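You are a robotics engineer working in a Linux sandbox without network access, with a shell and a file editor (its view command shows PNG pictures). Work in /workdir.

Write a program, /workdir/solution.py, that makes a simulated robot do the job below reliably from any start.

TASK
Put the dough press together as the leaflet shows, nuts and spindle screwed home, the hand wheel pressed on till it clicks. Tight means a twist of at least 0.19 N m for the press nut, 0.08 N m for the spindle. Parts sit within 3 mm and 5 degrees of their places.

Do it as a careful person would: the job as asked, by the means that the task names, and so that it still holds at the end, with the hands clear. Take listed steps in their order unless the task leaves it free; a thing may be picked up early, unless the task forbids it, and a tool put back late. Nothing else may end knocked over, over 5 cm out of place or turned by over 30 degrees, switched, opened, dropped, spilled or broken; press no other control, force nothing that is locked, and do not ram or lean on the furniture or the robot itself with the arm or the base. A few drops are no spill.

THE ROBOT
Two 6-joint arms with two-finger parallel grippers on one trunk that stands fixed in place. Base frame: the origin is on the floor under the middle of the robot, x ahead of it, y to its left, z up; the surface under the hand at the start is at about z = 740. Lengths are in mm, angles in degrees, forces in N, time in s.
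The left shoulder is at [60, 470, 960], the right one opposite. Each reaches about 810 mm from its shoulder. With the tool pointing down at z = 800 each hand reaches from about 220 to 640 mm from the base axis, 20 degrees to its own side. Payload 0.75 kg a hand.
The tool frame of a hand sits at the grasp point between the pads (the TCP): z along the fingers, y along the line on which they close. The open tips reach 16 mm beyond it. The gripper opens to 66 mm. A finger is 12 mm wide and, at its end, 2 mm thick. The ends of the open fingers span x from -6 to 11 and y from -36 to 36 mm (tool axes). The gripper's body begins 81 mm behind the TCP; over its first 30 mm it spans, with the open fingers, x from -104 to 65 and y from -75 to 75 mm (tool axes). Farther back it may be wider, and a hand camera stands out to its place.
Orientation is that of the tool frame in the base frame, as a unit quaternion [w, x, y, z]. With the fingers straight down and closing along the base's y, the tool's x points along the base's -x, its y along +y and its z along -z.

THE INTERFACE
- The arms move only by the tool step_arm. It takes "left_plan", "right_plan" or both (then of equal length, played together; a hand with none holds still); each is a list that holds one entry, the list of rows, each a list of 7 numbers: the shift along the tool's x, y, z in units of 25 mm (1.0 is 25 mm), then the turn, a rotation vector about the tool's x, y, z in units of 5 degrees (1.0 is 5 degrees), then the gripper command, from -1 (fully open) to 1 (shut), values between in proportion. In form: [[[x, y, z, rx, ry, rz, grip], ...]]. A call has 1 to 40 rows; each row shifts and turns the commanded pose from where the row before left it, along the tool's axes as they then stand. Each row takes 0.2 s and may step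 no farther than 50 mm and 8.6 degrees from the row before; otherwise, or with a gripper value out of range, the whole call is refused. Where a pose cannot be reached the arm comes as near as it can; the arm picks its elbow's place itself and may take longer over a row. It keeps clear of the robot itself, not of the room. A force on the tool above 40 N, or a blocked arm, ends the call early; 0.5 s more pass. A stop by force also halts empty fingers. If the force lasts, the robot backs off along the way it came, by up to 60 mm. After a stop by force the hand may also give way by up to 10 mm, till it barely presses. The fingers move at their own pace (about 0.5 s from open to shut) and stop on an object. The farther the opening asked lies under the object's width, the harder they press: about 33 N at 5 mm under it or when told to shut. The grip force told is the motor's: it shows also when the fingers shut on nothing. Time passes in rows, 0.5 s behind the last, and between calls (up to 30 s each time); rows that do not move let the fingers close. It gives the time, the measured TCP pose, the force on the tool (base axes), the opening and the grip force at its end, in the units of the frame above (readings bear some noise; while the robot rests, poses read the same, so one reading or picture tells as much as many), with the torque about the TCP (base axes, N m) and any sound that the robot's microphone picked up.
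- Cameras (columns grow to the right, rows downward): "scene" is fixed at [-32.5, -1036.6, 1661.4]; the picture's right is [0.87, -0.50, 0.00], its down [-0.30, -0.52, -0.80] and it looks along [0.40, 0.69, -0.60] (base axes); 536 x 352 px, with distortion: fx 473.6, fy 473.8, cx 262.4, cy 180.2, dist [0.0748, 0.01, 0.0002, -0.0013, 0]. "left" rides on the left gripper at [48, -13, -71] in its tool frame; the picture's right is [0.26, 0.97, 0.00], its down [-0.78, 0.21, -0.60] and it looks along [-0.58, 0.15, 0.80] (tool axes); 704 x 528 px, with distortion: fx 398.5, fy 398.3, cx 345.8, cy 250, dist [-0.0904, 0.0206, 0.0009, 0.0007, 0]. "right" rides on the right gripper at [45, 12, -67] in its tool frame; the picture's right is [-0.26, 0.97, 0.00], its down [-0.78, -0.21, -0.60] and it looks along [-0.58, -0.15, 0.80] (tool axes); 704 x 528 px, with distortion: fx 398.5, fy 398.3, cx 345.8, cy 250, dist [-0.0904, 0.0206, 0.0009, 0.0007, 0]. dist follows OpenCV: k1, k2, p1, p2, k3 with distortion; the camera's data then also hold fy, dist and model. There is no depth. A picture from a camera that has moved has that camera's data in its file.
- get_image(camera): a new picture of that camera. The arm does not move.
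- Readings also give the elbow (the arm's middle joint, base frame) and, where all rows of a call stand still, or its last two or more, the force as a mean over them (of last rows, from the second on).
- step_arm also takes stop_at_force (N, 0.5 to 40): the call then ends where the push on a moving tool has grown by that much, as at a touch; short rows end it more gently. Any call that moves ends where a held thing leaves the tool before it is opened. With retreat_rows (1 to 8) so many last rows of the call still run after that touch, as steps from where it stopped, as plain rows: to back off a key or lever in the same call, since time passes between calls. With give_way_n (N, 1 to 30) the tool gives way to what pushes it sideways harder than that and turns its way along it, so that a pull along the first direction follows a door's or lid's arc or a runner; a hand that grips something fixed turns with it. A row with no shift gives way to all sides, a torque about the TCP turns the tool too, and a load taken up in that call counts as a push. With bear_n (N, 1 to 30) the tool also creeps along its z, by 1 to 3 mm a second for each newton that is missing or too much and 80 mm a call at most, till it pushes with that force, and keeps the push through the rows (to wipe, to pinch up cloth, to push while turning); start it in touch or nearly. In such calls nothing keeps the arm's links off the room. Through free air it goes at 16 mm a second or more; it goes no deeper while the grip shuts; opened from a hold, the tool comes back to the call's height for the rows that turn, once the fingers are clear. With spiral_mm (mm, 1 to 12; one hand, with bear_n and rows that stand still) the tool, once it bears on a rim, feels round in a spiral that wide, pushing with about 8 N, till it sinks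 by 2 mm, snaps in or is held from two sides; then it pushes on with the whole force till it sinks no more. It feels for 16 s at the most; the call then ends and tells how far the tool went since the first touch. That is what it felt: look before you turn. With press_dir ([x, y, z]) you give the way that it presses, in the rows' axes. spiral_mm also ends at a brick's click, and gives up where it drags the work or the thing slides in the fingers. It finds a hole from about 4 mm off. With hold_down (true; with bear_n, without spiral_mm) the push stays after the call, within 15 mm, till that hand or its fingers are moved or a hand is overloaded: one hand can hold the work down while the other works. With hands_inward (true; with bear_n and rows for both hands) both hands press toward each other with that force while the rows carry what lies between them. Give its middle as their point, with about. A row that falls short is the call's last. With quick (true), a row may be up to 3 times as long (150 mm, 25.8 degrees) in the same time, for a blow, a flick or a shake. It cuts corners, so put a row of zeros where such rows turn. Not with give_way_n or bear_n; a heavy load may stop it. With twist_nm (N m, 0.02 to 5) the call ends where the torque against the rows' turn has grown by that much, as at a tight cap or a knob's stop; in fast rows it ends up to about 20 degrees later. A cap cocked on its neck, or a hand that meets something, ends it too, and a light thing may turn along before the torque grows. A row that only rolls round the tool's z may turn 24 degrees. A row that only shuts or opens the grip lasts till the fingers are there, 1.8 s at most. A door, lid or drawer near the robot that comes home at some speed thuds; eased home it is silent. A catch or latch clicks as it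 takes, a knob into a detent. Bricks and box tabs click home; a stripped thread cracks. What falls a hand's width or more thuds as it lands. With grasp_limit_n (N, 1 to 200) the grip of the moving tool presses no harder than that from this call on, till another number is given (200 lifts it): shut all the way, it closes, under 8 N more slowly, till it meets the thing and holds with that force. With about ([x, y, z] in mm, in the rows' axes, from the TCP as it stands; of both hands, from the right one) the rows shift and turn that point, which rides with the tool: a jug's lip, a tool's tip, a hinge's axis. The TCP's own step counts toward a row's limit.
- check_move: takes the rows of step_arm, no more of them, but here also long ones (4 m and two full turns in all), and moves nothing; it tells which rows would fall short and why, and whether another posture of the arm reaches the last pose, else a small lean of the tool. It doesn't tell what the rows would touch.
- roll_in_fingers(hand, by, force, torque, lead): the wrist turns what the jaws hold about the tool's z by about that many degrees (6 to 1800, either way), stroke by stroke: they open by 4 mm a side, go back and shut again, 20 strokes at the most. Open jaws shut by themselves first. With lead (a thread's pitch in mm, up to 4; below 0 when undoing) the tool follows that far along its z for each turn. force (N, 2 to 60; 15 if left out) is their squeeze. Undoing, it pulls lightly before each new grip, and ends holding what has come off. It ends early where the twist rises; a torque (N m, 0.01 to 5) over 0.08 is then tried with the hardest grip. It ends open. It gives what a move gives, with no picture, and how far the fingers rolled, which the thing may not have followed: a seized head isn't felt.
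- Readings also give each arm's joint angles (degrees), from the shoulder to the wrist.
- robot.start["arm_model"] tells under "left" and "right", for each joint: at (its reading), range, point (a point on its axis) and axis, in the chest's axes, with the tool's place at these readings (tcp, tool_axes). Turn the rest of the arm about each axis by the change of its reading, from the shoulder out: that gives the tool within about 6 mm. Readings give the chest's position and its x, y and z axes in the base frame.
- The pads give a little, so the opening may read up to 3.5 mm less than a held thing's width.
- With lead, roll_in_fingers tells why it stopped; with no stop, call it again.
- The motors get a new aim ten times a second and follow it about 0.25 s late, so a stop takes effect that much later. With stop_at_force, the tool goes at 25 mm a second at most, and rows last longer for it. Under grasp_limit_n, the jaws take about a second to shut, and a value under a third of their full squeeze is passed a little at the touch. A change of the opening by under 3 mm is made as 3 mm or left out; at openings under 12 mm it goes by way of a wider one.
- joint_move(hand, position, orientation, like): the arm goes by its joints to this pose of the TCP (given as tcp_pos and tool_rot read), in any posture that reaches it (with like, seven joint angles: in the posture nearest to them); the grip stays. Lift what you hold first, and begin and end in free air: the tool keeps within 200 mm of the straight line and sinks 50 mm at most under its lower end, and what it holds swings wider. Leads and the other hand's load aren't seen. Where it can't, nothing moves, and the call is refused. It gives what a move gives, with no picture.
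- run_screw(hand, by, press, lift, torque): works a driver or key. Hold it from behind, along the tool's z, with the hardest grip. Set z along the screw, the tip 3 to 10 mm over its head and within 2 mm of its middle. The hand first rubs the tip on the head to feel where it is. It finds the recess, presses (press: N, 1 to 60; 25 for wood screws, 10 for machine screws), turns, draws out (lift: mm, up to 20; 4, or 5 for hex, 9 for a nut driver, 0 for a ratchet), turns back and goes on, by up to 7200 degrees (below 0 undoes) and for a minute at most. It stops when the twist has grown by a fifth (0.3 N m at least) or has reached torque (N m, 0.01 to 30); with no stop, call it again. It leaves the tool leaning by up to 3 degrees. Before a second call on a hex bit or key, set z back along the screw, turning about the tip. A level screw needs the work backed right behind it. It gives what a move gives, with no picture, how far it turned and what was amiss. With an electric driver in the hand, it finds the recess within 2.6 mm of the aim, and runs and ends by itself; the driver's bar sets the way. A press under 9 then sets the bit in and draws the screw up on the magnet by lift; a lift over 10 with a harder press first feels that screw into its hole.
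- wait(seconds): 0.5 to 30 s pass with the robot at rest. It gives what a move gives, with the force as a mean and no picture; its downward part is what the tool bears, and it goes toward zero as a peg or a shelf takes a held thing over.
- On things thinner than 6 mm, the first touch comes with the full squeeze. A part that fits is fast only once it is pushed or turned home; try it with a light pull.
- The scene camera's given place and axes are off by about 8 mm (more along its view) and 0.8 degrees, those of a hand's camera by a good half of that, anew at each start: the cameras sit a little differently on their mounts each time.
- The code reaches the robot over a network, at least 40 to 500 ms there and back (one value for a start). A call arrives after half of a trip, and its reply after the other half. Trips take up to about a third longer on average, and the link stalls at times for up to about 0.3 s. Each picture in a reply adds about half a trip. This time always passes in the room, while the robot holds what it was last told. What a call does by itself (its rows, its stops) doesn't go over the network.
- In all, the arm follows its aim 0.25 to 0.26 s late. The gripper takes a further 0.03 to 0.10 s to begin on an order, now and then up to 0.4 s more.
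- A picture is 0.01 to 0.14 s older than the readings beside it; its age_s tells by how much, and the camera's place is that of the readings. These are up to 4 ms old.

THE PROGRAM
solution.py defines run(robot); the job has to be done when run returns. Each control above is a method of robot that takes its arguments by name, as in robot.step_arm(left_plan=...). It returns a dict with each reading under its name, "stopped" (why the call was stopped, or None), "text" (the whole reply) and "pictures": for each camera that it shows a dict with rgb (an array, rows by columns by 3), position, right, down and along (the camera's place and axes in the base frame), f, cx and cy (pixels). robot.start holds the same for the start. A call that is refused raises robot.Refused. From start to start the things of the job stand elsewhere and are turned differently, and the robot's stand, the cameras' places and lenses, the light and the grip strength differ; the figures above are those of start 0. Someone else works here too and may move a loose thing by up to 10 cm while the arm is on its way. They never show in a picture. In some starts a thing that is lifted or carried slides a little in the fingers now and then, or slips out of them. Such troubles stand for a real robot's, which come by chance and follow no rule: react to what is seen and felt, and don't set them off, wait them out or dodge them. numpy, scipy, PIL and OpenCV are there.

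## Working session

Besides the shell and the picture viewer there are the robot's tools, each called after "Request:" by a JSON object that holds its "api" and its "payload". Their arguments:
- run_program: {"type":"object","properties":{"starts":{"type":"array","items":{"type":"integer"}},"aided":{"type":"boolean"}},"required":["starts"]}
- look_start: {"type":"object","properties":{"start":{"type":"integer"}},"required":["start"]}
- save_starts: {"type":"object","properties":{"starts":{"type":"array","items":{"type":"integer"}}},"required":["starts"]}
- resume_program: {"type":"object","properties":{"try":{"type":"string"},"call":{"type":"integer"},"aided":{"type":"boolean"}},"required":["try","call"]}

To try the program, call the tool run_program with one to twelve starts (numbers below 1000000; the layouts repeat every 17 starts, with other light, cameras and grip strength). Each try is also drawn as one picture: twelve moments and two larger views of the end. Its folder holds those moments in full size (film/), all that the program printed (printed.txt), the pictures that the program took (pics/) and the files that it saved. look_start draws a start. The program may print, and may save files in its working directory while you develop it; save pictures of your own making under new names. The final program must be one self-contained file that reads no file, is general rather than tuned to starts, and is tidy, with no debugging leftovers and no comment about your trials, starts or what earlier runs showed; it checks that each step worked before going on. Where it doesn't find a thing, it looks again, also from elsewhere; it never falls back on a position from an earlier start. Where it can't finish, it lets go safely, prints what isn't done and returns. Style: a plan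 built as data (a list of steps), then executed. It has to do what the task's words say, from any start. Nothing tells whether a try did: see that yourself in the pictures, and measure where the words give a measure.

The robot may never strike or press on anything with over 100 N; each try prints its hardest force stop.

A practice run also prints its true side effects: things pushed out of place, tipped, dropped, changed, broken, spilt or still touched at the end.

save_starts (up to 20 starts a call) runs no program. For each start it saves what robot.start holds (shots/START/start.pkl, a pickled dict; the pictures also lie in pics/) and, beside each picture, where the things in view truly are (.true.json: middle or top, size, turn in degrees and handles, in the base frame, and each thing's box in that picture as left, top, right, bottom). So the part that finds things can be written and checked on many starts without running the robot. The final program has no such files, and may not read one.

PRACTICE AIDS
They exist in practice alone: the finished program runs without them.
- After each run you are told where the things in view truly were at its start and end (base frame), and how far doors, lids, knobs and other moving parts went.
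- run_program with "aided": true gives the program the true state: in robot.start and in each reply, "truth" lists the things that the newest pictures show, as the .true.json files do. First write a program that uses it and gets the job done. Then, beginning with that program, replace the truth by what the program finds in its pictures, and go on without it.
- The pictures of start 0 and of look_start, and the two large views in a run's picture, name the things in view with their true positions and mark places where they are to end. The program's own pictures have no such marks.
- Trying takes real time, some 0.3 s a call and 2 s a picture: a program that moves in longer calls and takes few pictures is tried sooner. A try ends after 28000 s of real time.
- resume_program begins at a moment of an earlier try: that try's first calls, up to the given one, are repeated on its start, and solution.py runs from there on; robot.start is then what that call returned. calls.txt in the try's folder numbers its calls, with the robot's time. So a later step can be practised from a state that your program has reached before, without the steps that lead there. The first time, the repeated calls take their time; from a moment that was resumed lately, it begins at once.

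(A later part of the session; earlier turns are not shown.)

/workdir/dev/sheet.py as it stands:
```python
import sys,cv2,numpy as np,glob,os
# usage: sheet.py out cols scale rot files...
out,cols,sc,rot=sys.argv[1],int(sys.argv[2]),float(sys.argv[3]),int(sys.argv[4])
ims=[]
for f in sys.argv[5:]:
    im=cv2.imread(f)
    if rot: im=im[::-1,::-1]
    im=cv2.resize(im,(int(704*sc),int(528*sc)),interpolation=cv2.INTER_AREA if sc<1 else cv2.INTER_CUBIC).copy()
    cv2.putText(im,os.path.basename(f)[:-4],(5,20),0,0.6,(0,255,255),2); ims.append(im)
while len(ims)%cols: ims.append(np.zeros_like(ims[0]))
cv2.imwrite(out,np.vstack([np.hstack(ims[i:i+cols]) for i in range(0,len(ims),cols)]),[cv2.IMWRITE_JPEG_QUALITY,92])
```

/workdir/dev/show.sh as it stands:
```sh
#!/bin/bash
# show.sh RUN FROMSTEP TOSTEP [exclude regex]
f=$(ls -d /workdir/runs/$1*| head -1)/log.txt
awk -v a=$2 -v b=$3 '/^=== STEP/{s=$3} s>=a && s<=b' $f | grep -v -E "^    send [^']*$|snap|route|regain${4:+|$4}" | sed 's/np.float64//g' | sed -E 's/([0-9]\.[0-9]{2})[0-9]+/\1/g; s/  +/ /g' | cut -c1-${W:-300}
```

```bash
cd /workdir; grep -l "slipped" runs/01[5-9]*/log.txt | while read f; do echo "== $f"; grep -B4 -A7 "TROUBLE.*slipped" $f | grep -E "route|left the tool|TROUBLE|find|loose" | cut -c1-170; done
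```

```text
== runs/017_start34/log.txt
  route right [286.34  15.86 956.65] cost 1.6 room 29.25 7 3
    send 24 852.9 lag [-47.04 -19.53  54.67   0.18 -32.58   1.52] ['stopped in row 5 (right hand): the held thing left the tool; the commanded pose is now the measured on
TROUBLE the second nut slipped out of the fingers
  route right [ 371.1  -345.68  933.43] cost 0.0 room 30.0 1 1
  find second nut [([434.0, -366.0, 742.0], 0.83, 0.89, 1.71, 52.05)]
  route right [ 435.29 -365.92  814.94] cost 0.8 room 30.0 1 5
== runs/017_start37/log.txt
    send 15 505.0 lag [-0.14 -0.21  0.23  0.16  0.38 -0.17] ['heard: thud', 'stopped in row 12 (left hand): the held thing left the tool; the commanded pose is now the me
TROUBLE the piston slipped out of the fingers
  route left [304.68  43.11 936.49] cost 0.4 room 25.62 3 1
  find piston [([343.0, 84.0, 751.0], 0.19, 0.96, 0.9, 68.93), ([344.0, 27.0, 752.0], 0.34, 0.73, 0.87, 80.18), ([465.0, -150.0, 742.0], 0.56, 0.23, 0.66, 14.56)]
  find piston [([334.0, 36.0, 774.0], 0.48, 0.88, 1.3, 85.73), ([394.0, 143.0, 766.0], 0.25, 0.9, 0.92, 68.02), ([406.0, -13.0, 775.0], 0.61, 0.54, 0.88, 25.0)]
  route left [366.47  93.7  991.94] cost 0.0 room 30.0 1 1
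== runs/017_start38/log.txt
    send 8 811.2 lag [ 0.11  2.02  0.43 -0.36  0.23 -0.06] ['stopped in row 8 (right hand): the held thing left the tool; the commanded pose is now the measured one']
TROUBLE the second nut slipped out of the fingers
  route right [ 415.09 -231.84  930.26] cost 1.2 room 30.0 7 1
  find second nut [([481.0, -213.0, 742.0], 0.76, 0.73, 1.49, 30.47)]
  route right [ 482.56 -212.57  815.29] cost 0.8 room 30.0 1 5
== runs/017_start39/log.txt
    send 7 896.3 lag [-0.03  2.33  0.48 -0.25 -0.53  0.54] ['stopped in row 6 (right hand): the held thing left the tool; the commanded pose is now the measured one']
TROUBLE the second nut slipped out of the fingers
  route right [ 247.42 -245.76  942.57] cost 1.2 room 30.0 7 1
  find second nut [([315.0, -209.0, 742.0], 0.81, 0.93, 1.73, 36.46)]
  route right [ 315.7  -207.87  814.69] cost 0.8 room 30.0 1 5
== runs/019_start43/log.txt
  route left [387.52  37.62 809.59] cost 2.0 room 29.85 7 5
    send 43 364.5 lag [ -4.7   -5.24   2.2   -0.01   4.24 -21.42] ['stopped in row 36 (left hand): the held thing left the tool; the commanded pose is now the measured on
TROUBLE the ribbon die slipped out of the fingers
  route left [356.56 114.22 937.46] cost 0.0 room 30.0 1 1
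  find ribbon die [([469.0, 70.0, 741.0], 0.65, 0.96, 1.31, 172.76)]
  route left [472.28  71.4  814.74] cost 0.8 room 30.0 1 5
  route right [390.5  -50.06 954.92] cost 1.6 room 24.49 9 1
    send 16 913.4 lag [-22.3  -14.54  43.17   0.23 -26.09  29.43] ['stopped in row 6 (right hand): the held thing left the tool; the commanded pose is now the measured on
TROUBLE the second nut slipped out of the fingers
  route right [ 370.64 -271.94  928.65] cost 0.0 room 30.0 1 1
  find second nut [([472.0, -254.0, 740.0], 0.65, 0.9, 1.56, 47.04)]
  route right [ 473.71 -253.01  813.25] cost 0.8 room 30.0 1 5
== runs/019_start44/log.txt
    send 7 491.0 lag [-0.07  1.79  0.21 -0.39 -0.45  0.15] ['stopped in row 7 (left hand): the held thing left the tool; the commanded pose is now the measured one']
TROUBLE the noodle die slipped out of the fingers
  route left [356.47 216.29 933.45] cost 1.2 room 30.0 7 1
  find noodle die [([422.0, 197.0, 743.0], 0.83, 0.92, 1.75, 187.26)]
  route left [424.01 195.98 817.11] cost 0.8 room 30.0 1 5
== runs/019_start46/log.txt
  route left [329.15 -11.96 886.61] cost 3.2 room 27.58 7 11
    send 32 837.8 lag [-55.3  -11.63  22.97   0.11 -10.78 -23.31] ['stopped in row 5 (left hand): the held thing left the tool; the commanded pose is now the measured one
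TROUBLE the barrel slipped out of the fingers
  route left [487.71 407.7  935.83] cost 0.0 room 30.0 1 1
  find barrel [([549.0, 450.0, 744.0], 0.86, 1.0, 1.86, 151.59), ([693.0, 543.0, 741.0], 0.31, 1.0, 1.31, 51.07)]
  route left [551.76 450.49 859.81] cost 0.0 room 30.0 1 1
```

```bash
cd /workdir; R=runs/019_start44; ls $R | grep spindle | head -12; grep -E "find spindle" $R/log.txt | head -1; python dev/sheet.py /tmp/a.jpg 2 1.0 0 $(ls $R/*spindle.jpg | head -4)
```

```text
s091_spindle.jpg
s092_spindle.jpg
s093_spindle.jpg
s094_spindle.jpg
s095_spindle.jpg
s096_spindle.jpg
s097_spindle.jpg
s098_spindle.jpg
s099_spindle.jpg
s100_spindle.jpg
s101_spindle.jpg
s102_spindle.jpg
  find spindle [([657.0, -381.0, 748.0], 0.53, 0.9, 1.11, 40.04), ([655.0, -462.0, 747.0], 0.4, 0.83, 1.07, 40.15), ([656.0, -355.0, 748.0], 0.46, 0.79, 1.05, 40.28)]
```

View /tmp/a.jpg

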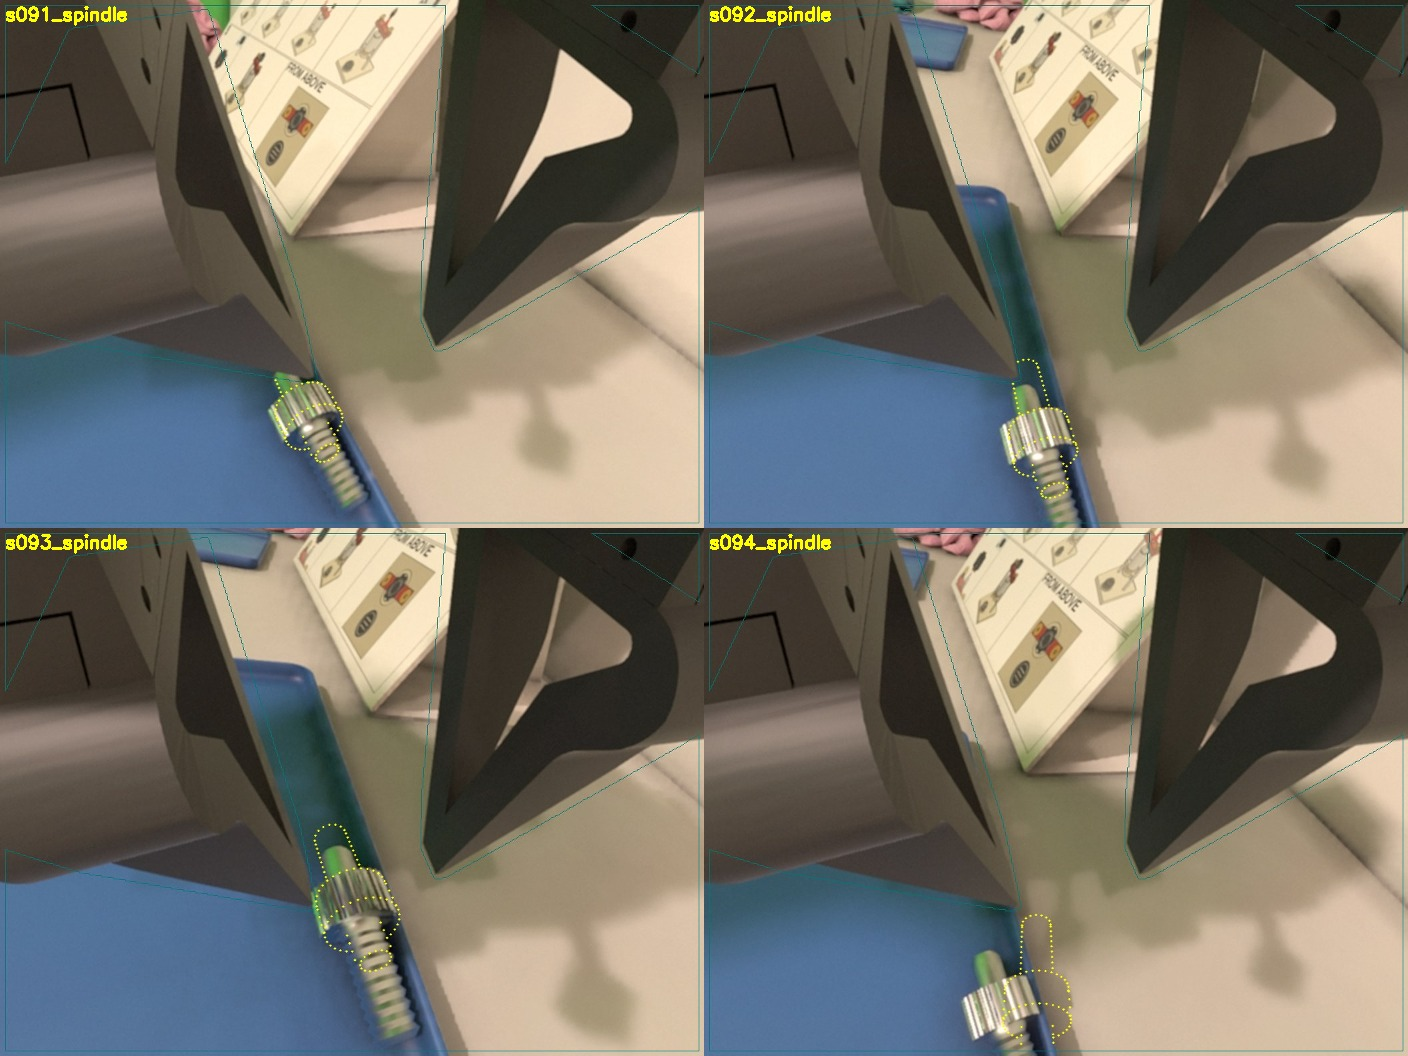

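```bash
cd /workdir; cat src/30_view.py; sed -n 1,117p src/20_shapes.py
```

```text
# ---------------------------------------------------------------- pictures

Edges = namedtuple('Edges', 'points pixels normals weights')
Match = namedtuple('Match', 'pose quality seen information')


def sample(image, pixels):
    where = pixels.reshape(len(pixels), -1, 2).astype(np.float32)
    found = cv2.remap(image, where, None, cv2.INTER_LINEAR, borderMode=cv2.BORDER_REPLICATE)
    return found.reshape(*pixels.shape[:-1], -1)


def ramp(x, zero, one):
    return np.clip((x - zero) / (one - zero), 0, 1)


class View:
    """One picture with its lens.  Poses that go in and out of its methods are in the camera's frame."""

    def __init__(self, picture):
        self.rgb = np.ascontiguousarray(picture['rgb'])
        self.lens = [float(k) for k in (picture['f'], picture.get('fy', picture['f']), picture['cx'], picture['cy'],
                                        *picture.get('dist', np.zeros(5)))]
        u, _, v = np.linalg.svd(np.c_[picture['right'], picture['down'], picture['along']])
        self.told = frame(u @ v, picture['position'])
        self.tone = cv2.GaussianBlur(np.log(self.rgb.astype(np.float32) + 20), (0, 0), 0.7)
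        self.white = max(np.percentile(self.rgb[::4, ::4, 1], 90), 60)
        self.free = np.zeros(self.rgb.shape[:2], bool)
        self.free[5:-5, 5:-5] = True

    def project(self, P):
        depth = np.maximum(P[..., 2], 1e-3)
        x, y = P[..., 0] / depth, P[..., 1] / depth
        fx, fy, cx, cy, k1, k2, p1, p2, k3 = self.lens
        r2 = np.minimum(x * x + y * y, 3)
        gain = 1 + r2 * (k1 + r2 * (k2 + r2 * k3)) + 2 * (p1 * y + p2 * x)
        return np.stack([(x * gain + p2 * r2) * fx + cx, (y * gain + p1 * r2) * fy + cy], -1)

    def cells(self, pixels):
        """Row and column of each pixel, and whether the picture shows the room there."""
        rows, columns = (np.clip(pixels[..., 1 - k] + 0.5, 0, self.free.shape[k] - 1).astype(np.int32) for k in (0, 1))
        return rows, columns, self.free[rows, columns]

    def mask_fingers(self, tool, opening):
        mask = np.zeros(self.free.shape, np.uint8)
        for side in (-1, 1):
            corners = [(x, side * (opening / 2 + y), s[0]) for s in FINGER[:5] for x in s[1:3] for y in s[3:]]
            P = apply(tool, corners)
            P[:, 2] = np.maximum(P[:, 2], 8)
            cv2.fillConvexPoly(mask, cv2.convexHull(self.project(P).astype(np.int32)), 1)
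        self.free &= cv2.dilate(mask, np.ones((5, 5))) == 0

    def edges(self, shape, T, others=(), masked=True):
        """Where the shape's edges would show at the pose T, with others (shape, pose) in the way."""
        eye = inv(T)[:3, 3]
        points, steps = shape.outline(eye)
        P = apply(T, points)
        pixels = self.project(P)
        ok = (P[:, 2] > 15) & (self.cells(pixels)[2] | (not masked))
        ok[ok] = ~shape.hides(points[ok], eye, -0.15)
        for other, pose in others:
            back = inv(pose)
            ok[ok] = ~other.hides(apply(back, P[ok]), back[:3, 3], -0.15)
        along = self.project(apply(T, points[ok] + 0.1 * steps[ok])) - pixels[ok]
        length = np.maximum(norm(along, axis=1), 1e-9)
        return Edges(points[ok], pixels[ok], np.c_[along[:, 1], -along[:, 0]] / length[:, None], np.minimum(length * 2.5, 1))

    def crossings(self, pixels, normals, reach):
        """How far along each normal the likeliest edge lies, and how strong it is."""
        s = np.arange(-reach - 1.5, reach + 1.6, 0.5)
        line = pixels[:, None] + s[:, None] * normals[:, None]
        beside = np.c_[-normals[:, 1], normals[:, 0]][:, None]
        profile = sum(sample(self.tone, line + k * beside) for k in (-1.5, 0, 1.5)) / 3
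        slope = np.sqrt(((profile[:, 2:] - profile[:, :-2]) ** 2).mean(2))
        before, here, after, s = slope[:, :-2], slope[:, 1:-1], slope[:, 2:], s[2:-2]
        score = ((here >= before) & (here > after) & (here > 0.012)) * here / (here + 0.06)
        score = score * np.exp(-0.5 * (s / (0.6 * reach + 0.3)) ** 2)
        best = np.arange(len(pixels)), score.argmax(1)
        fine = 0.25 * (before - after)[best] / np.minimum((before - 2 * here + after)[best], -1e-9)
        return np.where(score[best] > 0, s[best[1]] + fine, 0), np.where(score[best] > 0, here[best], 0)

    def fit(self, shape, T, doubt, others=(), reaches=(8, 6, 4, 3, 2, 2), prior=None):
        """Moves the shape from T onto the picture's edges; doubt is the covariance of the prior pose."""
        prior, hold = T if prior is None else prior, np.linalg.inv(doubt)
        for reach in reaches:
            e = self.edges(shape, T, others)
            if len(e.points) < 8:
                return Match(T, 0, 0, np.zeros((6, 6)))
            offset, strength = self.crossings(e.pixels, e.normals, reach)
            aim = e.pixels + offset[:, None] * e.normals
            J = ((self.project(apply(T @ PROBES, e.points)) - e.pixels) * e.normals).sum(2).T / PROBE
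            trust = e.weights * strength / (strength + 0.06) / (0.6 + 0.35 * reach) ** 2
            for width in (1, 0.7, 0.5, 0.5, None):
                miss = ((aim - self.project(apply(T, e.points))) * e.normals).sum(1)
                weighted = J.T * trust / (1 + (miss / (width or 0.5) / (0.45 * reach + 0.2)) ** 2)
                if width:
                    T = T @ nudge(np.linalg.solve(weighted @ J + hold, weighted @ miss - hold @ between(prior, T)))
        met = np.minimum(strength / 0.04, 1) * np.exp(-0.5 * (miss / 0.8) ** 2)
        return Match(T, float(met @ e.weights / (e.weights.sum() + 4)), float(e.weights.sum()), weighted @ J)

    @cached_property
    def edge_map(self):
        """For eight directions, how far each pixel is from an edge that runs that way, and how dense such edges lie."""
        smooth = cv2.GaussianBlur(np.log(self.rgb + np.float32(0.6 * self.white)), (0, 0), 1.1)
        gx, gy = cv2.Sobel(smooth, cv2.CV_32F, 1, 0) / 8, cv2.Sobel(smooth, cv2.CV_32F, 0, 1) / 8
        xx, yy, xy = (cv2.transform(g, np.full((1, 3), 1 / 3)) for g in (gx * gx, gy * gy, gx * gy))
        angle, size = 0.5 * np.arctan2(2 * xy, xx - yy), np.sqrt(xx + yy) * 2e4
        least = max(140, 3 * np.median(size[::4, ::4]))
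        thin = cv2.Canny((size * np.cos(angle)).astype(np.int16), (size * np.sin(angle)).astype(np.int16), least, 2 * least,
                         L2gradient=True)
        where, layers = np.nonzero((thin > 0) & self.free), np.zeros((8, *thin.shape), np.uint8)
        for k in range(8):
            layers[k][where] = abs(wrap(angle[where] - k * np.pi / 8, np.pi)) < 0.3
        return (np.stack([np.minimum(cv2.distanceTransform(1 - layer, cv2.DIST_L2, 3), 99).astype(np.float16) for layer in layers]),
                np.stack([cv2.boxFilter(layer, cv2.CV_32F, (41, 41)).astype(np.float16) for layer in layers]))

    def lookup(self, points, poses):
        """The cells of the points at each of the poses."""
        P = poses[:, :3].astype(np.float32) @ np.c_[points, np.ones(len(points))].T.astype(np.float32)
        return self.cells(self.project(np.moveaxis(P, 1, 2)))

    @cached_property
    def paints(self):
        """How much each pixel looks like each of the things' finishes."""
        r, g, b = cv2.split(np.log(cv2.GaussianBlur(self.rgb.astype(np.float32), (0, 0), 0.8) / np.float32(self.white) + 0.06))
        light, red, yellow, blue = (r + g + b) / 3, r - g, (r + g) / 2 - b, b - r
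        grain = cv2.dilate(light, np.ones((5, 5))) - cv2.erode(light, np.ones((5, 5)))
        return {'gold': ramp(yellow, 0.45, 0.75) * ramp(red, 0.65, 0.45), 'red': ramp(red, 0.35, 0.6), 'blue': ramp(blue, 0.3, 0.55),
                'black': ramp(light, -0.6, -0.9) * ramp(abs(blue), 0.45, 0.25),
                'white': ramp(light, -0.8, -0.45) * ramp(abs(yellow), 0.45, 0.3),
                'steel': ramp(blue, 0.6, 0.3) * ramp(red, 0.3, 0.1) * np.maximum(ramp(light, -0.3, -0.55), ramp(grain, 0.15, 0.35))}

    def painted(self, shape, T, poses, others=()):
        """At each of the poses, the share of the shape that has its finish, and the share of its surroundings."""
        eye, shares = inv(T)[:3, 3], []
        around = shape.shell[~shape.hides(shape.shell * 1.5 - eye / 2, eye, 1)]
        for points in (shape.core, around):
            for other, pose in others:
                points = points[~other.hides(apply(inv(pose) @ T, points), inv(pose)[:3, 3], 0)]
            rows, columns, free = self.lookup(points[:70], poses)
            shares.append((self.paints[shape.finish][rows, columns] * free).sum(1) / (free.sum(1) + 3))
        return shares

    def scan(self, shape, T, poses, width, others=(), most=70):
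        """How well the shape meets the picture at each of the poses, which all look much like T."""
        e = self.edges(shape, T, others, masked=False)
        if len(e.points) < 12:
            return np.zeros(len(poses))
        sums = np.cumsum(e.weights)
        some = np.searchsorted(sums, np.linspace(0, sums[-1], most, endpoint=False))
        rows, columns, free = self.lookup(e.points[some], poses)
        cell = np.round(heading(e.normals[some]) / 22.5).astype(int) % 8 * self.free.size + rows * self.free.shape[1] + columns
        far, dense = (layers.take(cell).astype(np.float32) for layers in self.edge_map)
        near = np.exp(-0.5 * np.minimum(far / width, 6) ** 2) - 0.8 * (1 - np.exp(-2.5 * width * dense))
        score = (near * free).sum(1) / (free.sum(1) + 0.15 * most)
        if shape.finish:
            inside, outside = self.painted(shape, T, poses, others)
            score += inside - 0.7 * outside
        return score

    def locate(self, shape, T, doubt, others=(), start=None):
        """Like fit, but first feels its way through all that the doubt leaves open."""
        dice, middle, cloud = np.random.default_rng(0), np.zeros(6) if start is None else between(T, start), doubt * 2
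        points, hold = shape.lines[0][0][::4], np.linalg.inv(doubt)
        for _ in range(4 * (start is None)):
            draws = dice.multivariate_normal(middle, cloud, 900)
            poses = T @ nudge(draws)
            blur = np.sqrt(self.project(apply(poses[:60], points)).var(0).sum(1).mean())
            if blur < 3:
                break
            score = self.scan(shape, T @ nudge(middle), poses, float(np.clip(blur / 5, 1.5, 6)), others)
            best = draws[np.argsort(score - 0.004 * (draws @ hold * draws).sum(1))[-20:]]
            middle, cloud = best[-6:].mean(0), 1.5 * np.cov(best.T) + 0.1 * cloud
        return self.fit(shape, T @ nudge(middle), doubt, others, prior=T)


PROBE = 0.01
PROBES = nudge(PROBE * np.eye(6))


def spread(*sigmas):
    return np.diag(np.square(np.concatenate([np.atleast_1d(s) for s in sigmas])).astype(float))


def carry(T):
    """Turns a small nudge of a frame into the same motion of the frame that lies at T in it."""
    R, (x, y, z) = T[:3, :3].T, np.radians(T[:3, 3])
    return np.block([[R, R @ np.array([[0, z, -y], [-z, 0, x], [y, -x, 0]])], [np.zeros((3, 3)), R]])


def grid(*axes):
    return np.stack(np.meshgrid(*axes, indexing='ij'), -1).reshape(-1, len(axes))


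# ---------------------------------------------------------------- shapes

class Tube:
    """An upright tube.  edges tells which of its lines show: T and B its outer top and bottom,
    t and b the inner ones, S its sides."""

    def __init__(self, r, z0, z1, edges, hole=0, at=(0, 0), count=48):
        self.r, self.z0, self.z1, self.edges, self.hole, self.count = r, z0, z1, edges, hole, count
        self.at = np.array(at, float)

    def lines(self):
        a = (np.arange(self.count) + 0.5) * 2 * np.pi / self.count
        out, along = np.c_[np.cos(a), np.sin(a), 0 * a], np.c_[-np.sin(a), np.cos(a), 0 * a]
        for key, r, z in (('T', self.r, self.z1), ('B', self.r, self.z0), ('t', self.hole, self.z1),
                          ('b', self.hole, self.z0)):
            if key in self.edges:
                yield out * r + [*self.at, z], along * r * 2 * np.pi / self.count

    def sides(self, eye):
        if 'S' in self.edges:
            d, n = eye[:2] - self.at, int(np.clip((self.z1 - self.z0) / 2.5, 3, 24))
            step = np.tile([0, 0, (self.z1 - self.z0) / n], (n, 1))
            for side in (-1, 1):
                a = np.arctan2(d[1], d[0]) + side * np.arccos(self.r / max(np.hypot(*d), self.r))
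                foot = [self.at[0] + self.r * np.cos(a), self.at[1] + self.r * np.sin(a), self.z0]
                yield foot + step * (np.arange(n) + 0.5)[:, None], step

    def crossed(self, P, D, grow):
        """What share of the stretches from P to P + D lies in the solid."""
        za, zb = (self.z0 - grow - P[:, 2]) / D[:, 2], (self.z1 + grow - P[:, 2]) / D[:, 2]
        lo, hi = np.maximum(np.minimum(za, zb), 0), np.minimum(np.maximum(za, zb), 1)
        o = P[:, :2] - self.at
        a, b, c = (D[:, :2] ** 2).sum(1), (o * D[:, :2]).sum(1), (o * o).sum(1)

        def within(r):
            root = np.sqrt(np.maximum(b * b - a * (c - r * r), 0))
            return np.maximum(np.minimum(hi, (root - b) / a) - np.maximum(lo, (-root - b) / a), 0)
        return within(self.r + grow) - (within(self.hole - grow) if self.hole else 0)

    def distance(self, P):
        r = np.hypot(P[..., 0] - self.at[0], P[..., 1] - self.at[1])
        across = np.maximum(r - self.r, self.hole - r) if self.hole else r - self.r
        return combine(across, np.maximum(self.z0 - P[..., 2], P[..., 2] - self.z1))


class Star(Tube):
    """A tube with eight lobes that reach from r out to tips."""

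    def __init__(self, r, tips, z0, z1):
        super().__init__(r, z0, z1, '', count=64)
        self.tips = tips

    def lines(self):
        a = np.arange(self.count + 1) * 2 * np.pi / self.count
        r = self.tips - (self.tips - self.r) * np.sin(np.clip((abs(wrap(a, np.pi / 4)) * 8 / np.pi - 0.2) / 0.8, 0, 1) * np.pi / 2)
        for z in (self.z0, self.z1):
            P = np.c_[r * np.cos(a), r * np.sin(a), 0 * a + z]
            yield (P[1:] + P[:-1]) / 2, P[1:] - P[:-1]

    def distance(self, P):
        return combine(np.hypot(P[..., 0], P[..., 1]) - self.tips, np.maximum(self.z0 - P[..., 2], P[..., 2] - self.z1))


class Box:
    """An upright box.  edges: T and B its top and bottom lines along the axes in along, S its upright ones."""

    def __init__(self, lo, hi, edges='', along=(0, 1), step=5, trim=1):
        self.lo, self.hi = np.minimum(lo, hi).astype(float), np.maximum(lo, hi).astype(float)
        self.edges, self.along, self.step, self.trim = edges, along, step, trim

    def lines(self):
        for axis in (*self.along, 2):
            u, v = [k for k in range(3) if k != axis]
            length = self.hi[axis] - self.lo[axis] - 2 * self.trim
            n = max(3, int(length / self.step))
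            step = np.tile(np.eye(3)[axis] * length / n, (n, 1))
            for a in (self.lo, self.hi):
                for b, key in ((self.lo, 'B'), (self.hi, 'T')):
                    if (key if axis < 2 else 'S') in self.edges:
                        first = np.zeros(3)
                        first[[axis, u, v]] = self.lo[axis] + self.trim, a[u], b[v]
                        yield first + step * (np.arange(n) + 0.5)[:, None], step

    def sides(self, eye):
        return ()

    def crossed(self, P, D, grow):
        a, b = (self.lo - grow - P) / D, (self.hi + grow - P) / D
        return np.maximum(np.minimum(np.maximum(a, b).min(1), 1) - np.maximum(np.minimum(a, b).max(1), 0), 0)

    def distance(self, P):
        d = np.maximum(self.lo - P, P - self.hi)
        return combine(combine(d[..., 0], d[..., 1]), d[..., 2])


class Wire:
    """Straight lines that hide nothing."""

    def __init__(self, ends, count=14):
        self.ends, self.count = np.array(ends, float), count

    def lines(self):
        for a, b in self.ends:
            yield a + np.linspace(0.08, 0.92, self.count)[:, None] * (b - a), np.tile((b - a) / self.count, (self.count, 1))

    def sides(self, eye):
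        return ()

    def crossed(self, P, D, grow):
        return np.zeros(len(P))


def combine(a, b):
    """The signed distance to what two slabs share, from the signed distances to each."""
    return np.hypot(np.maximum(a, 0), np.maximum(b, 0)) + np.minimum(np.maximum(a, b), 0)
```

```bash
cd /workdir; for s in 45 42 46 47; do echo "== $s"; W=210 dev/show.sh 019_start$s 1 3 "truth|creep|stand (left|right)|pull|search|find [^lr]|find rib|loose|held" | head -32; done
```

```text
== 45
=== STEP 1 look over the left side t 27.4 cpu 2.07 calls 20
 find left tray [([495.0, 330.0, 743.0], 0.62, 0.78, 4.67, 178.0), ([496.0, 331.0, 740.0], 0.53, 0.77, 4.65, 229.0), ([491.0, 330.0, 745.0], 0.54, 0.83, 4.64, 165.0)]
=== STEP 2 look over the right side t 68.7 cpu 12.72 calls 42
 find right tray [([505.0, -254.0, 740.0], 0.67, 0.75, 5.02, 197.0), ([505.0, -257.0, 741.0], 0.68, 0.82, 5.01, 181.0), ([505.0, -258.0, 741.0], 0.67, 0.82, 5.0, 180.0)]
=== STEP 3 slide the stand within reach t 99.5 cpu 24.69 calls 61
 stand [501.4 56.73 285.1 ] 462.43
 slide plan 72.03 [('r', 1, [-137.0, -83.0], [431.0, -13.0, 214.0]), ('l', 1, [-137.0, 83.0], [329.0, 15.0, 147.0])] 0.0
 aside first nut 1 18.75 right 25.4 0.0 [ 432. -248. 744.] 0.0
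 closed first nut 24.3 32.8 [ 0.72 -0.47 1.75 -0.05 0.12 -0.31]
 best turn 9.36 345
 set down [ 2.12 1.36 0.5 0.32 -0.35 0.32]
 predicted [435.68 -17.19 209.97]
 stand [426.22 -0.95 227.22] 267.79
 slide plan 27.76 [('l', 1, [-138.0, 80.0], [335.0, 28.0, 155.0])] 0.0
 predicted [341.54 34.93 154.7 ]
 stand [339.81 43.52 171.84] 63.19
 slide plan 14.8 [('r', -1, [-23.0, -33.0], [333.0, 24.0, 151.0])] 0.0
 predicted [337.67 21.13 152.42]
 stand [335.78 20.25 157.2 ] 0.0
== 42
=== STEP 1 look over the left side t 28.9 cpu 1.87 calls 20
 find left tray [([555.0, 380.0, 742.0], 0.81, 0.62, 4.58, 122.0), ([556.0, 378.0, 743.0], 0.57, 0.78, 4.53, 244.0), ([555.0, 377.0, 743.0], 0.63, 0.64, 4.48, 152.0)]
=== STEP 2 look over the right side t 71.5 cpu 10.48 calls 42
 find right tray [([584.0, -195.0, 741.0], 0.57, 0.79, 5.01, 246.0), ([584.0, -191.0, 742.0], 0.64, 0.75, 4.87, 242.0), ([578.0, -192.0, 742.0], 0.65, 0.78, 4.86, 259.0)]
=== STEP 3 slide the stand within reach t 104.6 cpu 26.16 calls 61
 stand [600.13 147.93 93.88] 647.54
 slide plan 233.05 [('l', 1, [-160.0, 7.0], [464.0, 192.0, 138.0]), ('l', 1, [-127.0, 26.0], [337.0, 220.0, 140.0]), ('r', -1, [-44.0, -95.0], [323.0, 128.0, 111.0]), ('r', -1, [-25.0, -128.0], [301.0, -1.0, 10
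 aside second nut 1 18.63 right 25.4 0.0 [ 492. -284. 744.] 0.0
 closed second nut 24.5 24.5 [-1.36 0.13 -1.5 -0.23 0.49 0.38]
 best turn 9.3 345
 set down [ 2.4 1.15 2.42 0.13 -0.35 0.09]
 predicted [485.52 177.95 145.54]
 stand [526.19 176.75 126.67] 484.78
 slide plan 143.76 [('l', 1, [-159.0, 21.0], [371.0, 212.0, 142.0]), ('r', -1, [-4.0, -130.0], [386.0, 86.0, 123.0]), ('r', 1, [-101.0, -124.0], [281.0, 21.0, 183.0])] 0.0
 predicted [459.34 193.27 138.99]
 stand [499.23 183.88 125.91] 467.13
 slide plan 121.01 [('l', 1, [-158.0, 23.0], [345.0, 222.0, 141.0]), ('r', -1, [-51.0, -62.0], [325.0, 162.0, 110.0]), ('r', -1, [-27.0, -158.0], [300.0, 4.0, 108.0])] 7.67
 predicted [385.52 209.31 145.36]
 stand [416.39 202.43 135.48] 406.56
 slide plan 109.48 [('r', -1, [-31.0, -51.0], [406.0, 153.0, 115.0]), ('r', -1, [-83.0, -137.0], [346.0, 8.0, 92.0]), ('r', -1, [-12.0, -38.0], [332.0, -29.0, 94.0])] 6.97
 aside first nut 1 17.68 right 25.4 10.0 [ 492. -224. 744.] 0.0
 closed first nut 24.8 24.7 [ 0.62 -0.56 -0.52 -0.19 0.2 -0.04]
 best turn 8.99 345
 set down [ 1.79 2.06 2.32 0.37 -0.31 0.14]
 predicted [405.4 153.37 115.49]
 stand [410.57 161.25 114.73] 368.83
 slide plan 39.95 [('r', -1, [-82.0, -137.0], [350.0, 17.0, 92.0]), ('r', -1, [-31.0, -51.0], [322.0, -36.0, 89.0])] 7.55
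 predicted [380.8 84.12 98.14]
 stand [393.39 112.88 103.2 ] 289.35
 slide plan 24.19 [('r', -1, [-82.0, -137.0], [324.0, -30.0, 90.0])] 6.99
 predicted [355.83 32.45 93.08]
 stand [370.36 59.83 94.72] 189.55
== 46
=== STEP 1 look over the left side t 25.8 cpu 2.08 calls 20
 find left tray [([557.0, 383.0, 741.0], 0.55, 0.86, 4.99, 238.0), ([561.0, 383.0, 741.0], 0.81, 0.86, 4.94, 116.0), ([555.0, 382.0, 743.0], 0.5, 0.78, 4.9, 150.0)]
=== STEP 2 look over the right side t 62.5 cpu 8.93 calls 42
 find right tray [([545.0, -210.0, 739.0], 0.67, 0.74, 5.15, 234.0), ([548.0, -210.0, 736.0], 0.62, 0.81, 5.14, 259.0), ([545.0, -210.0, 740.0], 0.6, 0.79, 5.11, 259.0)]
=== STEP 3 slide the stand within reach t 91.9 cpu 26.1 calls 61
 stand [607.66 115.14 263.84] 762.94
 slide plan 123.95 [('l', 1, [-128.0, 21.0], [541.0, 129.0, 200.0]), ('l', 1, [-126.0, 34.0], [437.0, 126.0, 157.0]), ('r', 1, [-130.0, -93.0], [298.0, 57.0, 182.0]), ('r', -1, [-11.0, -38.0], [299.0, 34.0, 162
 aside second nut 1 18.74 right 25.4 0.0 [ 444. -212. 744.] 0.0
 closed second nut 24.8 33.0 [-0.29 -0.32 -0.87 0.38 0.28 0.25]
 best turn 9.31 330
 set down [ 1.77 0.23 0.29 0.52 -0.3 -0.14]
 send 5 152.8 lag [-0.53 5.76 -6.81 0.13 2.96 -0.44] ['stopped in row 4 (left hand): the force on the tool passed its limit at 40 N (the readings are from after the stop); the commanded pose is now the measured
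 predicted [605.96 116.52 262.61]
 stand [606.34 116.19 263.44] 760.92
 slide plan 99.95 [('l', 1, [-128.0, 21.0], [540.0, 130.0, 199.0]), ('l', 1, [-126.0, 34.0], [435.0, 127.0, 157.0]), ('r', 1, [-130.0, -93.0], [296.0, 57.0, 182.0]), ('r', -1, [-11.0, -38.0], [298.0, 34.0, 162.
 predicted [584.96 129.73 244.25]
 stand [602.16 116.78 261.53] 752.3
 slide plan 96.39 [('l', 1, [-103.0, 18.0], [551.0, 132.0, 209.0]), ('l', 1, [-126.0, 32.0], [453.0, 126.0, 162.0]), ('r', 1, [-133.0, -90.0], [312.0, 55.0, 182.0]), ('r', -1, [-21.0, -34.0], [305.0, 37.0, 161.
 predicted [581.04 128.97 242.15]
 stand [595.34 118.55 258.15] 738.63
 slide plan 93.69 [('l', 1, [-157.0, 28.0], [506.0, 124.0, 182.0]), ('r', 1, [-70.0, -38.0], [436.0, 85.0, 182.0]), ('r', 1, [-136.0, -85.0], [299.0, 3.0, 184.0])] 0.0
 aside first nut 1 18.21 right 25.4 5.0 [ 480. -296. 744.] 0.0
 closed first nut 24.5 33.6 [-0.29 0.07 -1.29 0.35 -0.71 0.4 ]
 best turn 9.08 345
 set down [ 3.52 2.04 0.51 0.47 -0.75 0.16]
 predicted [572.8 127.69 235.23]
 stand [582.85 122.01 251.49] 712.55
 slide plan 70.72 [('l', 1, [-157.0, 31.0], [490.0, 124.0, 177.0]), ('r', 1, [-138.0, -80.0], [350.0, 47.0, 182.0]), ('r', -1, [-34.0, -49.0], [337.0, 20.0, 151.0])] 0.0
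 predicted [559.66 131.9 226.39]
 stand [571.58 125.72 244.9 ] 687.76
 slide plan 70.72 [('l', 1, [-157.0, 33.0], [475.0, 124.0, 173.0]), ('r', 1, [-136.0, -84.0], [334.0, 49.0, 182.0]), ('r', -1, [-33.0, -50.0], [323.0, 21.0, 151.0])] 0.0
 predicted [538.85 132.03 210.79]
== 47
=== STEP 1 look over the left side t 25.7 cpu 1.85 calls 20
 find left tray [([511.0, 247.0, 744.0], 0.45, 0.8, 4.75, 223.0), ([513.0, 245.0, 743.0], 0.65, 0.79, 4.71, 210.0), ([515.0, 248.0, 740.0], 0.66, 0.81, 4.67, 209.0)]
=== STEP 2 look over the right side t 65.3 cpu 12.13 calls 42
 find right tray [([521.0, -275.0, 742.0], 0.72, 0.85, 4.93, 140.0), ([520.0, -272.0, 741.0], 0.52, 0.78, 4.86, 221.0), ([521.0, -276.0, 743.0], 0.67, 0.79, 4.83, 183.0)]
=== STEP 3 slide the stand within reach t 95.2 cpu 25.83 calls 61
 stand [413.08 -21.96 292.41] 218.36
 slide plan 44.36 [('r', 1, [-150.0, -54.0], [333.0, -57.0, 216.0]), ('l', 1, [-51.0, 119.0], [317.0, 13.0, 153.0])] 0.0
 predicted [343.61 -67.06 208.1 ]
 stand [324.22 -51.15 232.79] 54.93
 slide plan 19.16 [('l', 1, [-65.0, 83.0], [302.0, 7.0, 183.0])] 0.0
 predicted [316.5 3.55 193.37]
 stand [300.46 -14.41 211.84] 14.05
```

```bash
cd /workdir; for s in 46 42; do echo "== $s"; W=170 dev/show.sh 019_start$s 3 3 "truth|creep|stand (left|right)|search|find [^lr]|find rib|loose|held|closed|best turn|set down" | head -30; done; ls runs/019_start45 | grep -v -E "^s[0-9]|state"; ls runs/019_start45/film
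```

```text
== 46
=== STEP 3 slide the stand within reach t 91.9 cpu 26.1 calls 61
 stand [607.66 115.14 263.84] 762.94
 slide plan 123.95 [('l', 1, [-128.0, 21.0], [541.0, 129.0, 200.0]), ('l', 1, [-126.0, 34.0], [437.0, 126.0, 157.0]), ('r', 1, [-130.0, -93.0], [298.0, 57.0, 182.0]), ('r
 aside second nut 1 18.74 right 25.4 0.0 [ 444. -212. 744.] 0.0
 send 5 152.8 lag [-0.53 5.76 -6.81 0.13 2.96 -0.44] ['stopped in row 4 (left hand): the force on the tool passed its limit at 40 N (the readings are from after the stop)
 pull miss [-12.04 0.99 10.63] lead [0. 0. 0. 0. 0. 0.] 13.7 [-21.5, 14.5, -0.4]
 predicted [605.96 116.52 262.61]
 stand [606.34 116.19 263.44] 760.92
 slide plan 99.95 [('l', 1, [-128.0, 21.0], [540.0, 130.0, 199.0]), ('l', 1, [-126.0, 34.0], [435.0, 127.0, 157.0]), ('r', 1, [-130.0, -93.0], [296.0, 57.0, 182.0]), ('r'
 pull miss [-7.82 -1.53 1.37] lead [0. 0. 0. 0. 0. 0.] 13.5 [30.9, -21.3, 0.2]
 pull miss [ 8.32 -2.76 21.74] lead [ 0.26 -0.61 0.76 0.17 0.49 -0.27] 0.0 [-13.1, 9.5, -0.7]
 predicted [584.96 129.73 244.25]
 stand [602.16 116.78 261.53] 752.3
 slide plan 96.39 [('l', 1, [-103.0, 18.0], [551.0, 132.0, 209.0]), ('l', 1, [-126.0, 32.0], [453.0, 126.0, 162.0]), ('r', 1, [-133.0, -90.0], [312.0, 55.0, 182.0]), ('r'
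 pull miss [-7.13 -1.06 3.5 ] lead [0. 0. 0. 0. 0. 0.] 13.7 [31.7, -21.7, -3.2]
 pull miss [-2.87 -5.27 3.95] lead [ 0.27 -0.72 0.78 -0.13 0.46 0.21] 13.7 [20.7, -13.4, -1.5]
 pull miss [ 1.53 -0.82 16.84] lead [ 0.59 -0.76 0.3 -0.21 1.12 0.28] 0.0 [-11.3, 9.5, 0.2]
 predicted [581.04 128.97 242.15]
 stand [595.34 118.55 258.15] 738.63
 slide plan 93.69 [('l', 1, [-157.0, 28.0], [506.0, 124.0, 182.0]), ('r', 1, [-70.0, -38.0], [436.0, 85.0, 182.0]), ('r', 1, [-136.0, -85.0], [299.0, 3.0, 184.0])] 0.0
 aside first nut 1 18.21 right 25.4 5.0 [ 480. -296. 744.] 0.0
 pull miss [-7.24 -1.43 6.41] lead [0. 0. 0. 0. 0. 0.] 13.9 [33.5, -20.6, -6.4]
 pull miss [ 7.2 0.96 12.78] lead [ 0.26 -0.8 0.62 0.08 0.69 -0.14] 0.0 [-5.9, 4.4, -0.3]
 predicted [572.8 127.69 235.23]
 stand [582.85 122.01 251.49] 712.55
 slide plan 70.72 [('l', 1, [-157.0, 31.0], [490.0, 124.0, 177.0]), ('r', 1, [-138.0, -80.0], [350.0, 47.0, 182.0]), ('r', -1, [-34.0, -49.0], [337.0, 20.0, 151.0])] 0.0
 pull miss [-8.43 -1.05 2.53] lead [0. 0. 0. 0. 0. 0.] 13.7 [28.1, -17.7, 0.1]
 pull miss [ 9.36 -2.11 14.88] lead [ 0.28 -0.77 1.05 0.16 0.13 -0.35] 0.0 [-8.7, 6.9, -0.8]
 predicted [559.66 131.9 226.39]
 stand [571.58 125.72 244.9 ] 687.76
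== 42
=== STEP 3 slide the stand within reach t 104.6 cpu 26.16 calls 61
 stand [600.13 147.93 93.88] 647.54
 slide plan 233.05 [('l', 1, [-160.0, 7.0], [464.0, 192.0, 138.0]), ('l', 1, [-127.0, 26.0], [337.0, 220.0, 140.0]), ('r', -1, [-44.0, -95.0], [323.0, 128.0, 111.0]), ('r
 aside second nut 1 18.63 right 25.4 0.0 [ 492. -284. 744.] 0.0
 pull miss [-11.39 -3.27 2.02] lead [0. 0. 0. 0. 0. 0.] 13.8 [26.1, -13.9, -0.3]
 pull miss [-7.26 -9.73 2.42] lead [ 0.53 -0.73 0.86 -0.13 0.5 0.05] 13.8 [24.1, -10.4, 0.5]
 pull miss [ -6.15 -11.8 2.6 ] lead [ 1.23 -0.97 0.9 0.26 0.87 -0.46] 13.8 [23.0, -6.7, -4.9]
 pull miss [ -7.4 -11.16 2.36] lead [ 2.04 -1.11 0.83 0.6 0.97 -0.54] 13.8 [23.4, -5.9, -6.1]
 pull miss [-1.95 -7.86 2.34] lead [ 2.99 -1.39 1.1 0.36 0.7 -0.17] 13.8 [23.4, -4.9, -6.1]
 pull miss [20.18 19.38 5.43] lead [ 3.58 -1.47 1.07 0.01 0.3 0.38] 0.0 [-4.2, 4.5, -0.1]
 predicted [485.52 177.95 145.54]
 stand [526.19 176.75 126.67] 484.78
 slide plan 143.76 [('l', 1, [-159.0, 21.0], [371.0, 212.0, 142.0]), ('r', -1, [-4.0, -130.0], [386.0, 86.0, 123.0]), ('r', 1, [-101.0, -124.0], [281.0, 21.0, 183.0])] 0.
 pull miss [-12.22 -1.28 0.22] lead [0. 0. 0. 0. 0. 0.] 13.8 [24.5, -14.0, 0.3]
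 pull miss [-10.75 -7.19 0.44] lead [ 0.64 -0.62 0.85 -0.39 0.44 1.01] 13.8 [24.7, -11.0, -0.4]
 pull miss [11.03 3.03 9.46] lead [ 1.5 -0.9 1.12 -0.22 0.96 0.86] 0.0 [-4.5, 4.1, -0.1]
 predicted [459.34 193.27 138.99]
 stand [499.23 183.88 125.91] 467.13
 slide plan 121.01 [('l', 1, [-158.0, 23.0], [345.0, 222.0, 141.0]), ('r', -1, [-51.0, -62.0], [325.0, 162.0, 110.0]), ('r', -1, [-27.0, -158.0], [300.0, 4.0, 108.0])] 7.
 pull miss [-12. -1.39 1.89] lead [0. 0. 0. 0. 0. 0.] 13.8 [23.7, -13.1, -9.3]
 pull miss [-9.13 -7.79 1.14] lead [ 0.55 -0.78 0.9 0.23 0.32 -0.15] 13.8 [21.9, -11.0, -7.6]
 pull miss [-7.09 -8.7 0.52] lead [ 1.52 -1.04 1.1 0. 0.61 0.44] 13.8 [22.2, -7.6, -8.7]
 pull miss [-4.06 -5.83 0.23] lead [ 2.42 -1.18 1.31 0.14 0.33 0.44] 13.8 [23.6, -6.1, -7.6]
 pull miss [19.74 8.48 3.43] lead [ 3.02 -1.14 1.19 0.15 0.47 0.23] 0.0 [0.5, 1.6, 0.7]
 predicted [385.52 209.31 145.36]
 stand [416.39 202.43 135.48] 406.56
 slide plan 109.48 [('r', -1, [-31.0, -51.0], [406.0, 153.0, 115.0]), ('r', -1, [-83.0, -137.0], [346.0, 8.0, 92.0]), ('r', -1, [-12.0, -38.0], [332.0, -29.0, 94.0])] 6.9
 aside first nut 1 17.68 right 25.4 10.0 [ 492. -224. 744.] 0.0
 pull miss [-2.85 -4.37 1.86] lead [0. 0. 0. 0. 0. 0.] 13.8 [18.9, 29.9, -0.3]
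 pull miss [-1.09 -1.98 2.7 ] lead [ 0.01 -0.68 0.82 -0.01 0.48 -0.19] 13.8 [18.7, 29.0, -1.1]
calls.txt
film
film.png
log.txt
pics
printed.txt
snaps.pkl
solution.py
00_0s.png
01_41s.png
02_90s.png
03_129s.png
04_186s.png
05_265s.png
06_370s.png
07_509s.png
08_699s.png
09_820s.png
10_960s.png
11_1089s.png
```

```bash
cd /workdir; ls runs/019_start45/pics | head -5; ls runs/019_start45/pics | wc -l; cat runs/019_start45/printed.txt | head -20; W=200 dev/show.sh 019_start45 8 12 "truth|creep|stand (left|right)|centre|stroke|watch|tighten|held|press" | head -70
```

```text
000_left.json
000_left.png
000_right.json
000_right.png
000_scene.json
286
The press is put together.
=== STEP 8 put the yoke on the studs t 440.3 cpu 45.47 calls 245
 fetch yoke 16.45 ('right', 24, (0.0), array([23., 55., 56., -0., 68., 7.]))
 loose yoke (0.89, (0.95), (1.84), 233.34) [ 2.68 -1.09 1.63 -0.12 -0.23 0.17]
 loose yoke (0.89, (0.95), (1.85), 223.80) [ 0.05 0.27 -0.08 0.01 -0. -0.04]
 closed yoke 22.4 33.3 [ 0.61 -0.39 0.66 -0.15 0.07 -0.4 ]
 best turn 9.12 0
 sunk 23.7 [-0.24 -0.23 16.21 -0.43 0.04 0.76] [0.4, 0.3, 3.5]
 entered True [-0.74 0.55 16.1 -0.45 -0.02 0.59]
 sunk 23.7 [-0.48 -1.15 0.31 -0.82 0.09 1.07] [2.1, 3.7, 10.7]
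=== STEP 9 screw the first nut home t 484.9 cpu 48.63 calls 271
 fetch first nut 18.76 ('right', 25.4, (0.0), array([31., 35., 99., 0., 46., 1.]))
 loose first nut (0.79, (0.91), (1.71), 65.74) [ 1.85 1.59 -0.95 -0.01 0.01 0.01]
 loose first nut (0.81, (0.92), (1.73), 71.78) [-0.33 -0.38 0.89 0.01 0.03 -0. ]
 closed first nut 24.3 33.0 [ 0.6 0.56 -1.16 -0.33 0.25 0.29]
 best turn 9.36 225
 sunk 12.2 [-0.01 0.97 10.05 0.33 -0.03 0.13] [2.0, 4.1, 1.5]
 send 3 537.9 lag [ 0.5 -1.06 5.27 -0.25 -5.4 -0.24] ['the right tool went since the first touch: [-1.3, 0.9, -1.4]']
 felt 12.2 [-0.45 2.9 4.51 2.08 -2.31 0.77] [3.4, 2.9, 11.3] ['the right tool went since the first touch: [-1.3, 0.9, -1.4]']
 entered True [ 0.71 1.26 4.28 1.03 -1.18 0.44]
 send 40 650.3 lag [ -0.01 1.08 0.64 0.04 -0.25 -249.6 ] ['stopped in row 10 (right hand): the torque grew by the amount asked; the commanded pose is now the measured one']
=== STEP 10 screw the second nut home t 665.4 cpu 55.85 calls 366
 fetch second nut 14.19 ('right', 25.4, (0.0), array([ 37., 30., 109., 0., 41., -53.]))
 loose second nut (0.73, (0.88), (1.62), 66.13) [ 2.84 -1.09 1.08 -0.02 0.04 0. ]
 loose second nut (0.71, (0.86), (1.57), 71.61) [-0.1 0.14 0.11 -0.02 0.03 0. ]
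 closed second nut 27.5 33.2 [-1.24 0.93 -1.07 -0.18 -0.11 -0.86]
 best turn 9.31 180
 sunk 12.2 [-0.86 0.36 9.12 -0.06 0.08 0.49] [1.7, 4.0, 4.5]
 entered True [-0.42 -0.43 8.98 -0.53 0.07 0.59]
 sunk 12.2 [-0.05 0.19 7.76 -0.27 0.02 0.63] [7.0, 11.4, 11.6]
 send 14 813.4 lag [-0.06 1.29 0.58 0.02 -0.11 -8.03] ['stopped in row 14 (right hand): the torque grew by the amount asked; the commanded pose is now the measured one']
=== STEP 11 screw the spindle home t 831.5 cpu 62.45 calls 452
 fetch spindle 11.08 ('right', 22, (70.0), array([ 23., 50., 70., 4., 70., -160.]))
 loose spindle (0.01, (0.0), (0.01), 100.51) [-0.39 -0.14 -1.77 1.58 -0. -0.28]
 find spindle [([625.0, -248.0, 748.0], 0.39, 0.91, 0.98, 53.85), ([629.0, -275.0, 747.0], 0.31, 0.95, 0.92, 55.3), ([621.0, -259.0, 748.0], 0.26, 0.85, 0.82, 22.66)]
 find spindle [([574.0, -253.0, 742.0], 0.37, 0.86, 0.93, 57.77), ([581.0, -278.0, 743.0], 0.33, 0.92, 0.85, 51.24), ([479.0, -446.0, 741.0], 0.22, 0.61, 0.72, 77.71)]
 find spindle [([526.0, -143.0, 747.0], 0.62, 0.84, 1.45, 61.4), ([568.0, -87.0, 747.0], 0.44, 0.71, 1.13, 62.96), ([575.0, -257.0, 748.0], 0.39, 0.95, 0.94, 38.66)]
 fetch spindle -100.0 None
 aside spindle 1 12.65 right 10 95.0 [ 393.41 -236. 749.6 ] 0.0
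 loose spindle (0.66, (0.87), (1.53), 66.15) [-1.99 -0.54 -2.92 -2.51 -0.02 0.44]
 loose spindle (0.57, (0.83), (1.40), 77.39) [-0.34 0.44 -0.32 0.75 0.02 -0.13]
 closed spindle 8.6 33.6 [ 0.1 0.01 -1.23 -0.71 -0.17 -1.03]
 best turn 8.08 15
 set down [ 2.29 -0.21 1.56 -0.18 -0.42 0.1 ]
 loose spindle (0.58, (0.87), (1.40), 63.04) [-0.62 -0.72 -2.73 1.32 -0.29 -0.24]
 fetch spindle 11.18 ('right', 22, (70.0), array([ 30., 39., 91., 6., 58., -152.]))
 loose spindle (0.58, (0.77), (1.31), 99.79) [ 3.19 -1.44 2.25 0.94 -0.11 -0.16]
 loose spindle (0.63, (0.67), (1.29), 101.0) [-0.14 0.26 -0.91 0.12 0.05 -0.02]
 closed spindle 20.5 32.8 [ 0.56 -0.23 -1.49 -0.12 -0.65 0.13]
 best turn 6.01 255
 sunk 26.3 [ 0.22 0.61 19.26 0.32 0.6 0.21] [-1.0, -0.4, 3.7]
 entered True [ 2.15 -0.91 19.52 -0.27 -1.09 -0.37]
 sunk 26.3 [ 1.68 0.68 10.46 0.12 -1.45 0.17] [1.1, 2.5, 2.5]
 send 40 1006.1 lag [ -0.27 1.6 0.16 -0.15 -0.77 -138.05] ['stopped in row 24 (right hand): the torque grew by the amount asked; the commanded pose is now the measured one']
 fetch hand wheel 17.3 ('right', 48, (0.0), array([ 23., 33., 104., -0., 43., -16.]))
 loose hand wheel (0.11, (0.02), (0.13), 163.0) [12.67 6.82 1.81 -0.01 0.01 0.12]
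 find hand wheel [([600.0, -263.0, 742.0], 0.71, 0.86, 1.51, 95.72)]
 fetch hand wheel 16.11 ('right', 48, (10.00), array([21., 53., 63., 0., 53., -2.]))
 loose hand wheel (0.73, (0.82), (1.46), 162.0) [-4.17 -0.12 0.77 -0.01 -0.03 0.15]
 loose hand wheel (0.67, (0.78), (1.33), 163.0) [-0.12 -0.17 0.14 0.03 -0.02 -0. ]
 closed hand wheel 49.6 32.6 [ 0.02 0.73 -0.67 -0.2 0.08 0.01]
 best turn 8.97 255
 sunk 12.0 [ 0.24 0.41 6.13 0.47 -0.96 0.64] [5.0, 10.9, 3.4]
 entered False [-0.09 -0.32 6.09 0.39 -0.87 0.68]
 sunk 12.0 [ 0.56 0.68 2.68 0.47 -1.22 0.78] [3.8, 6.5, 3.6]
```

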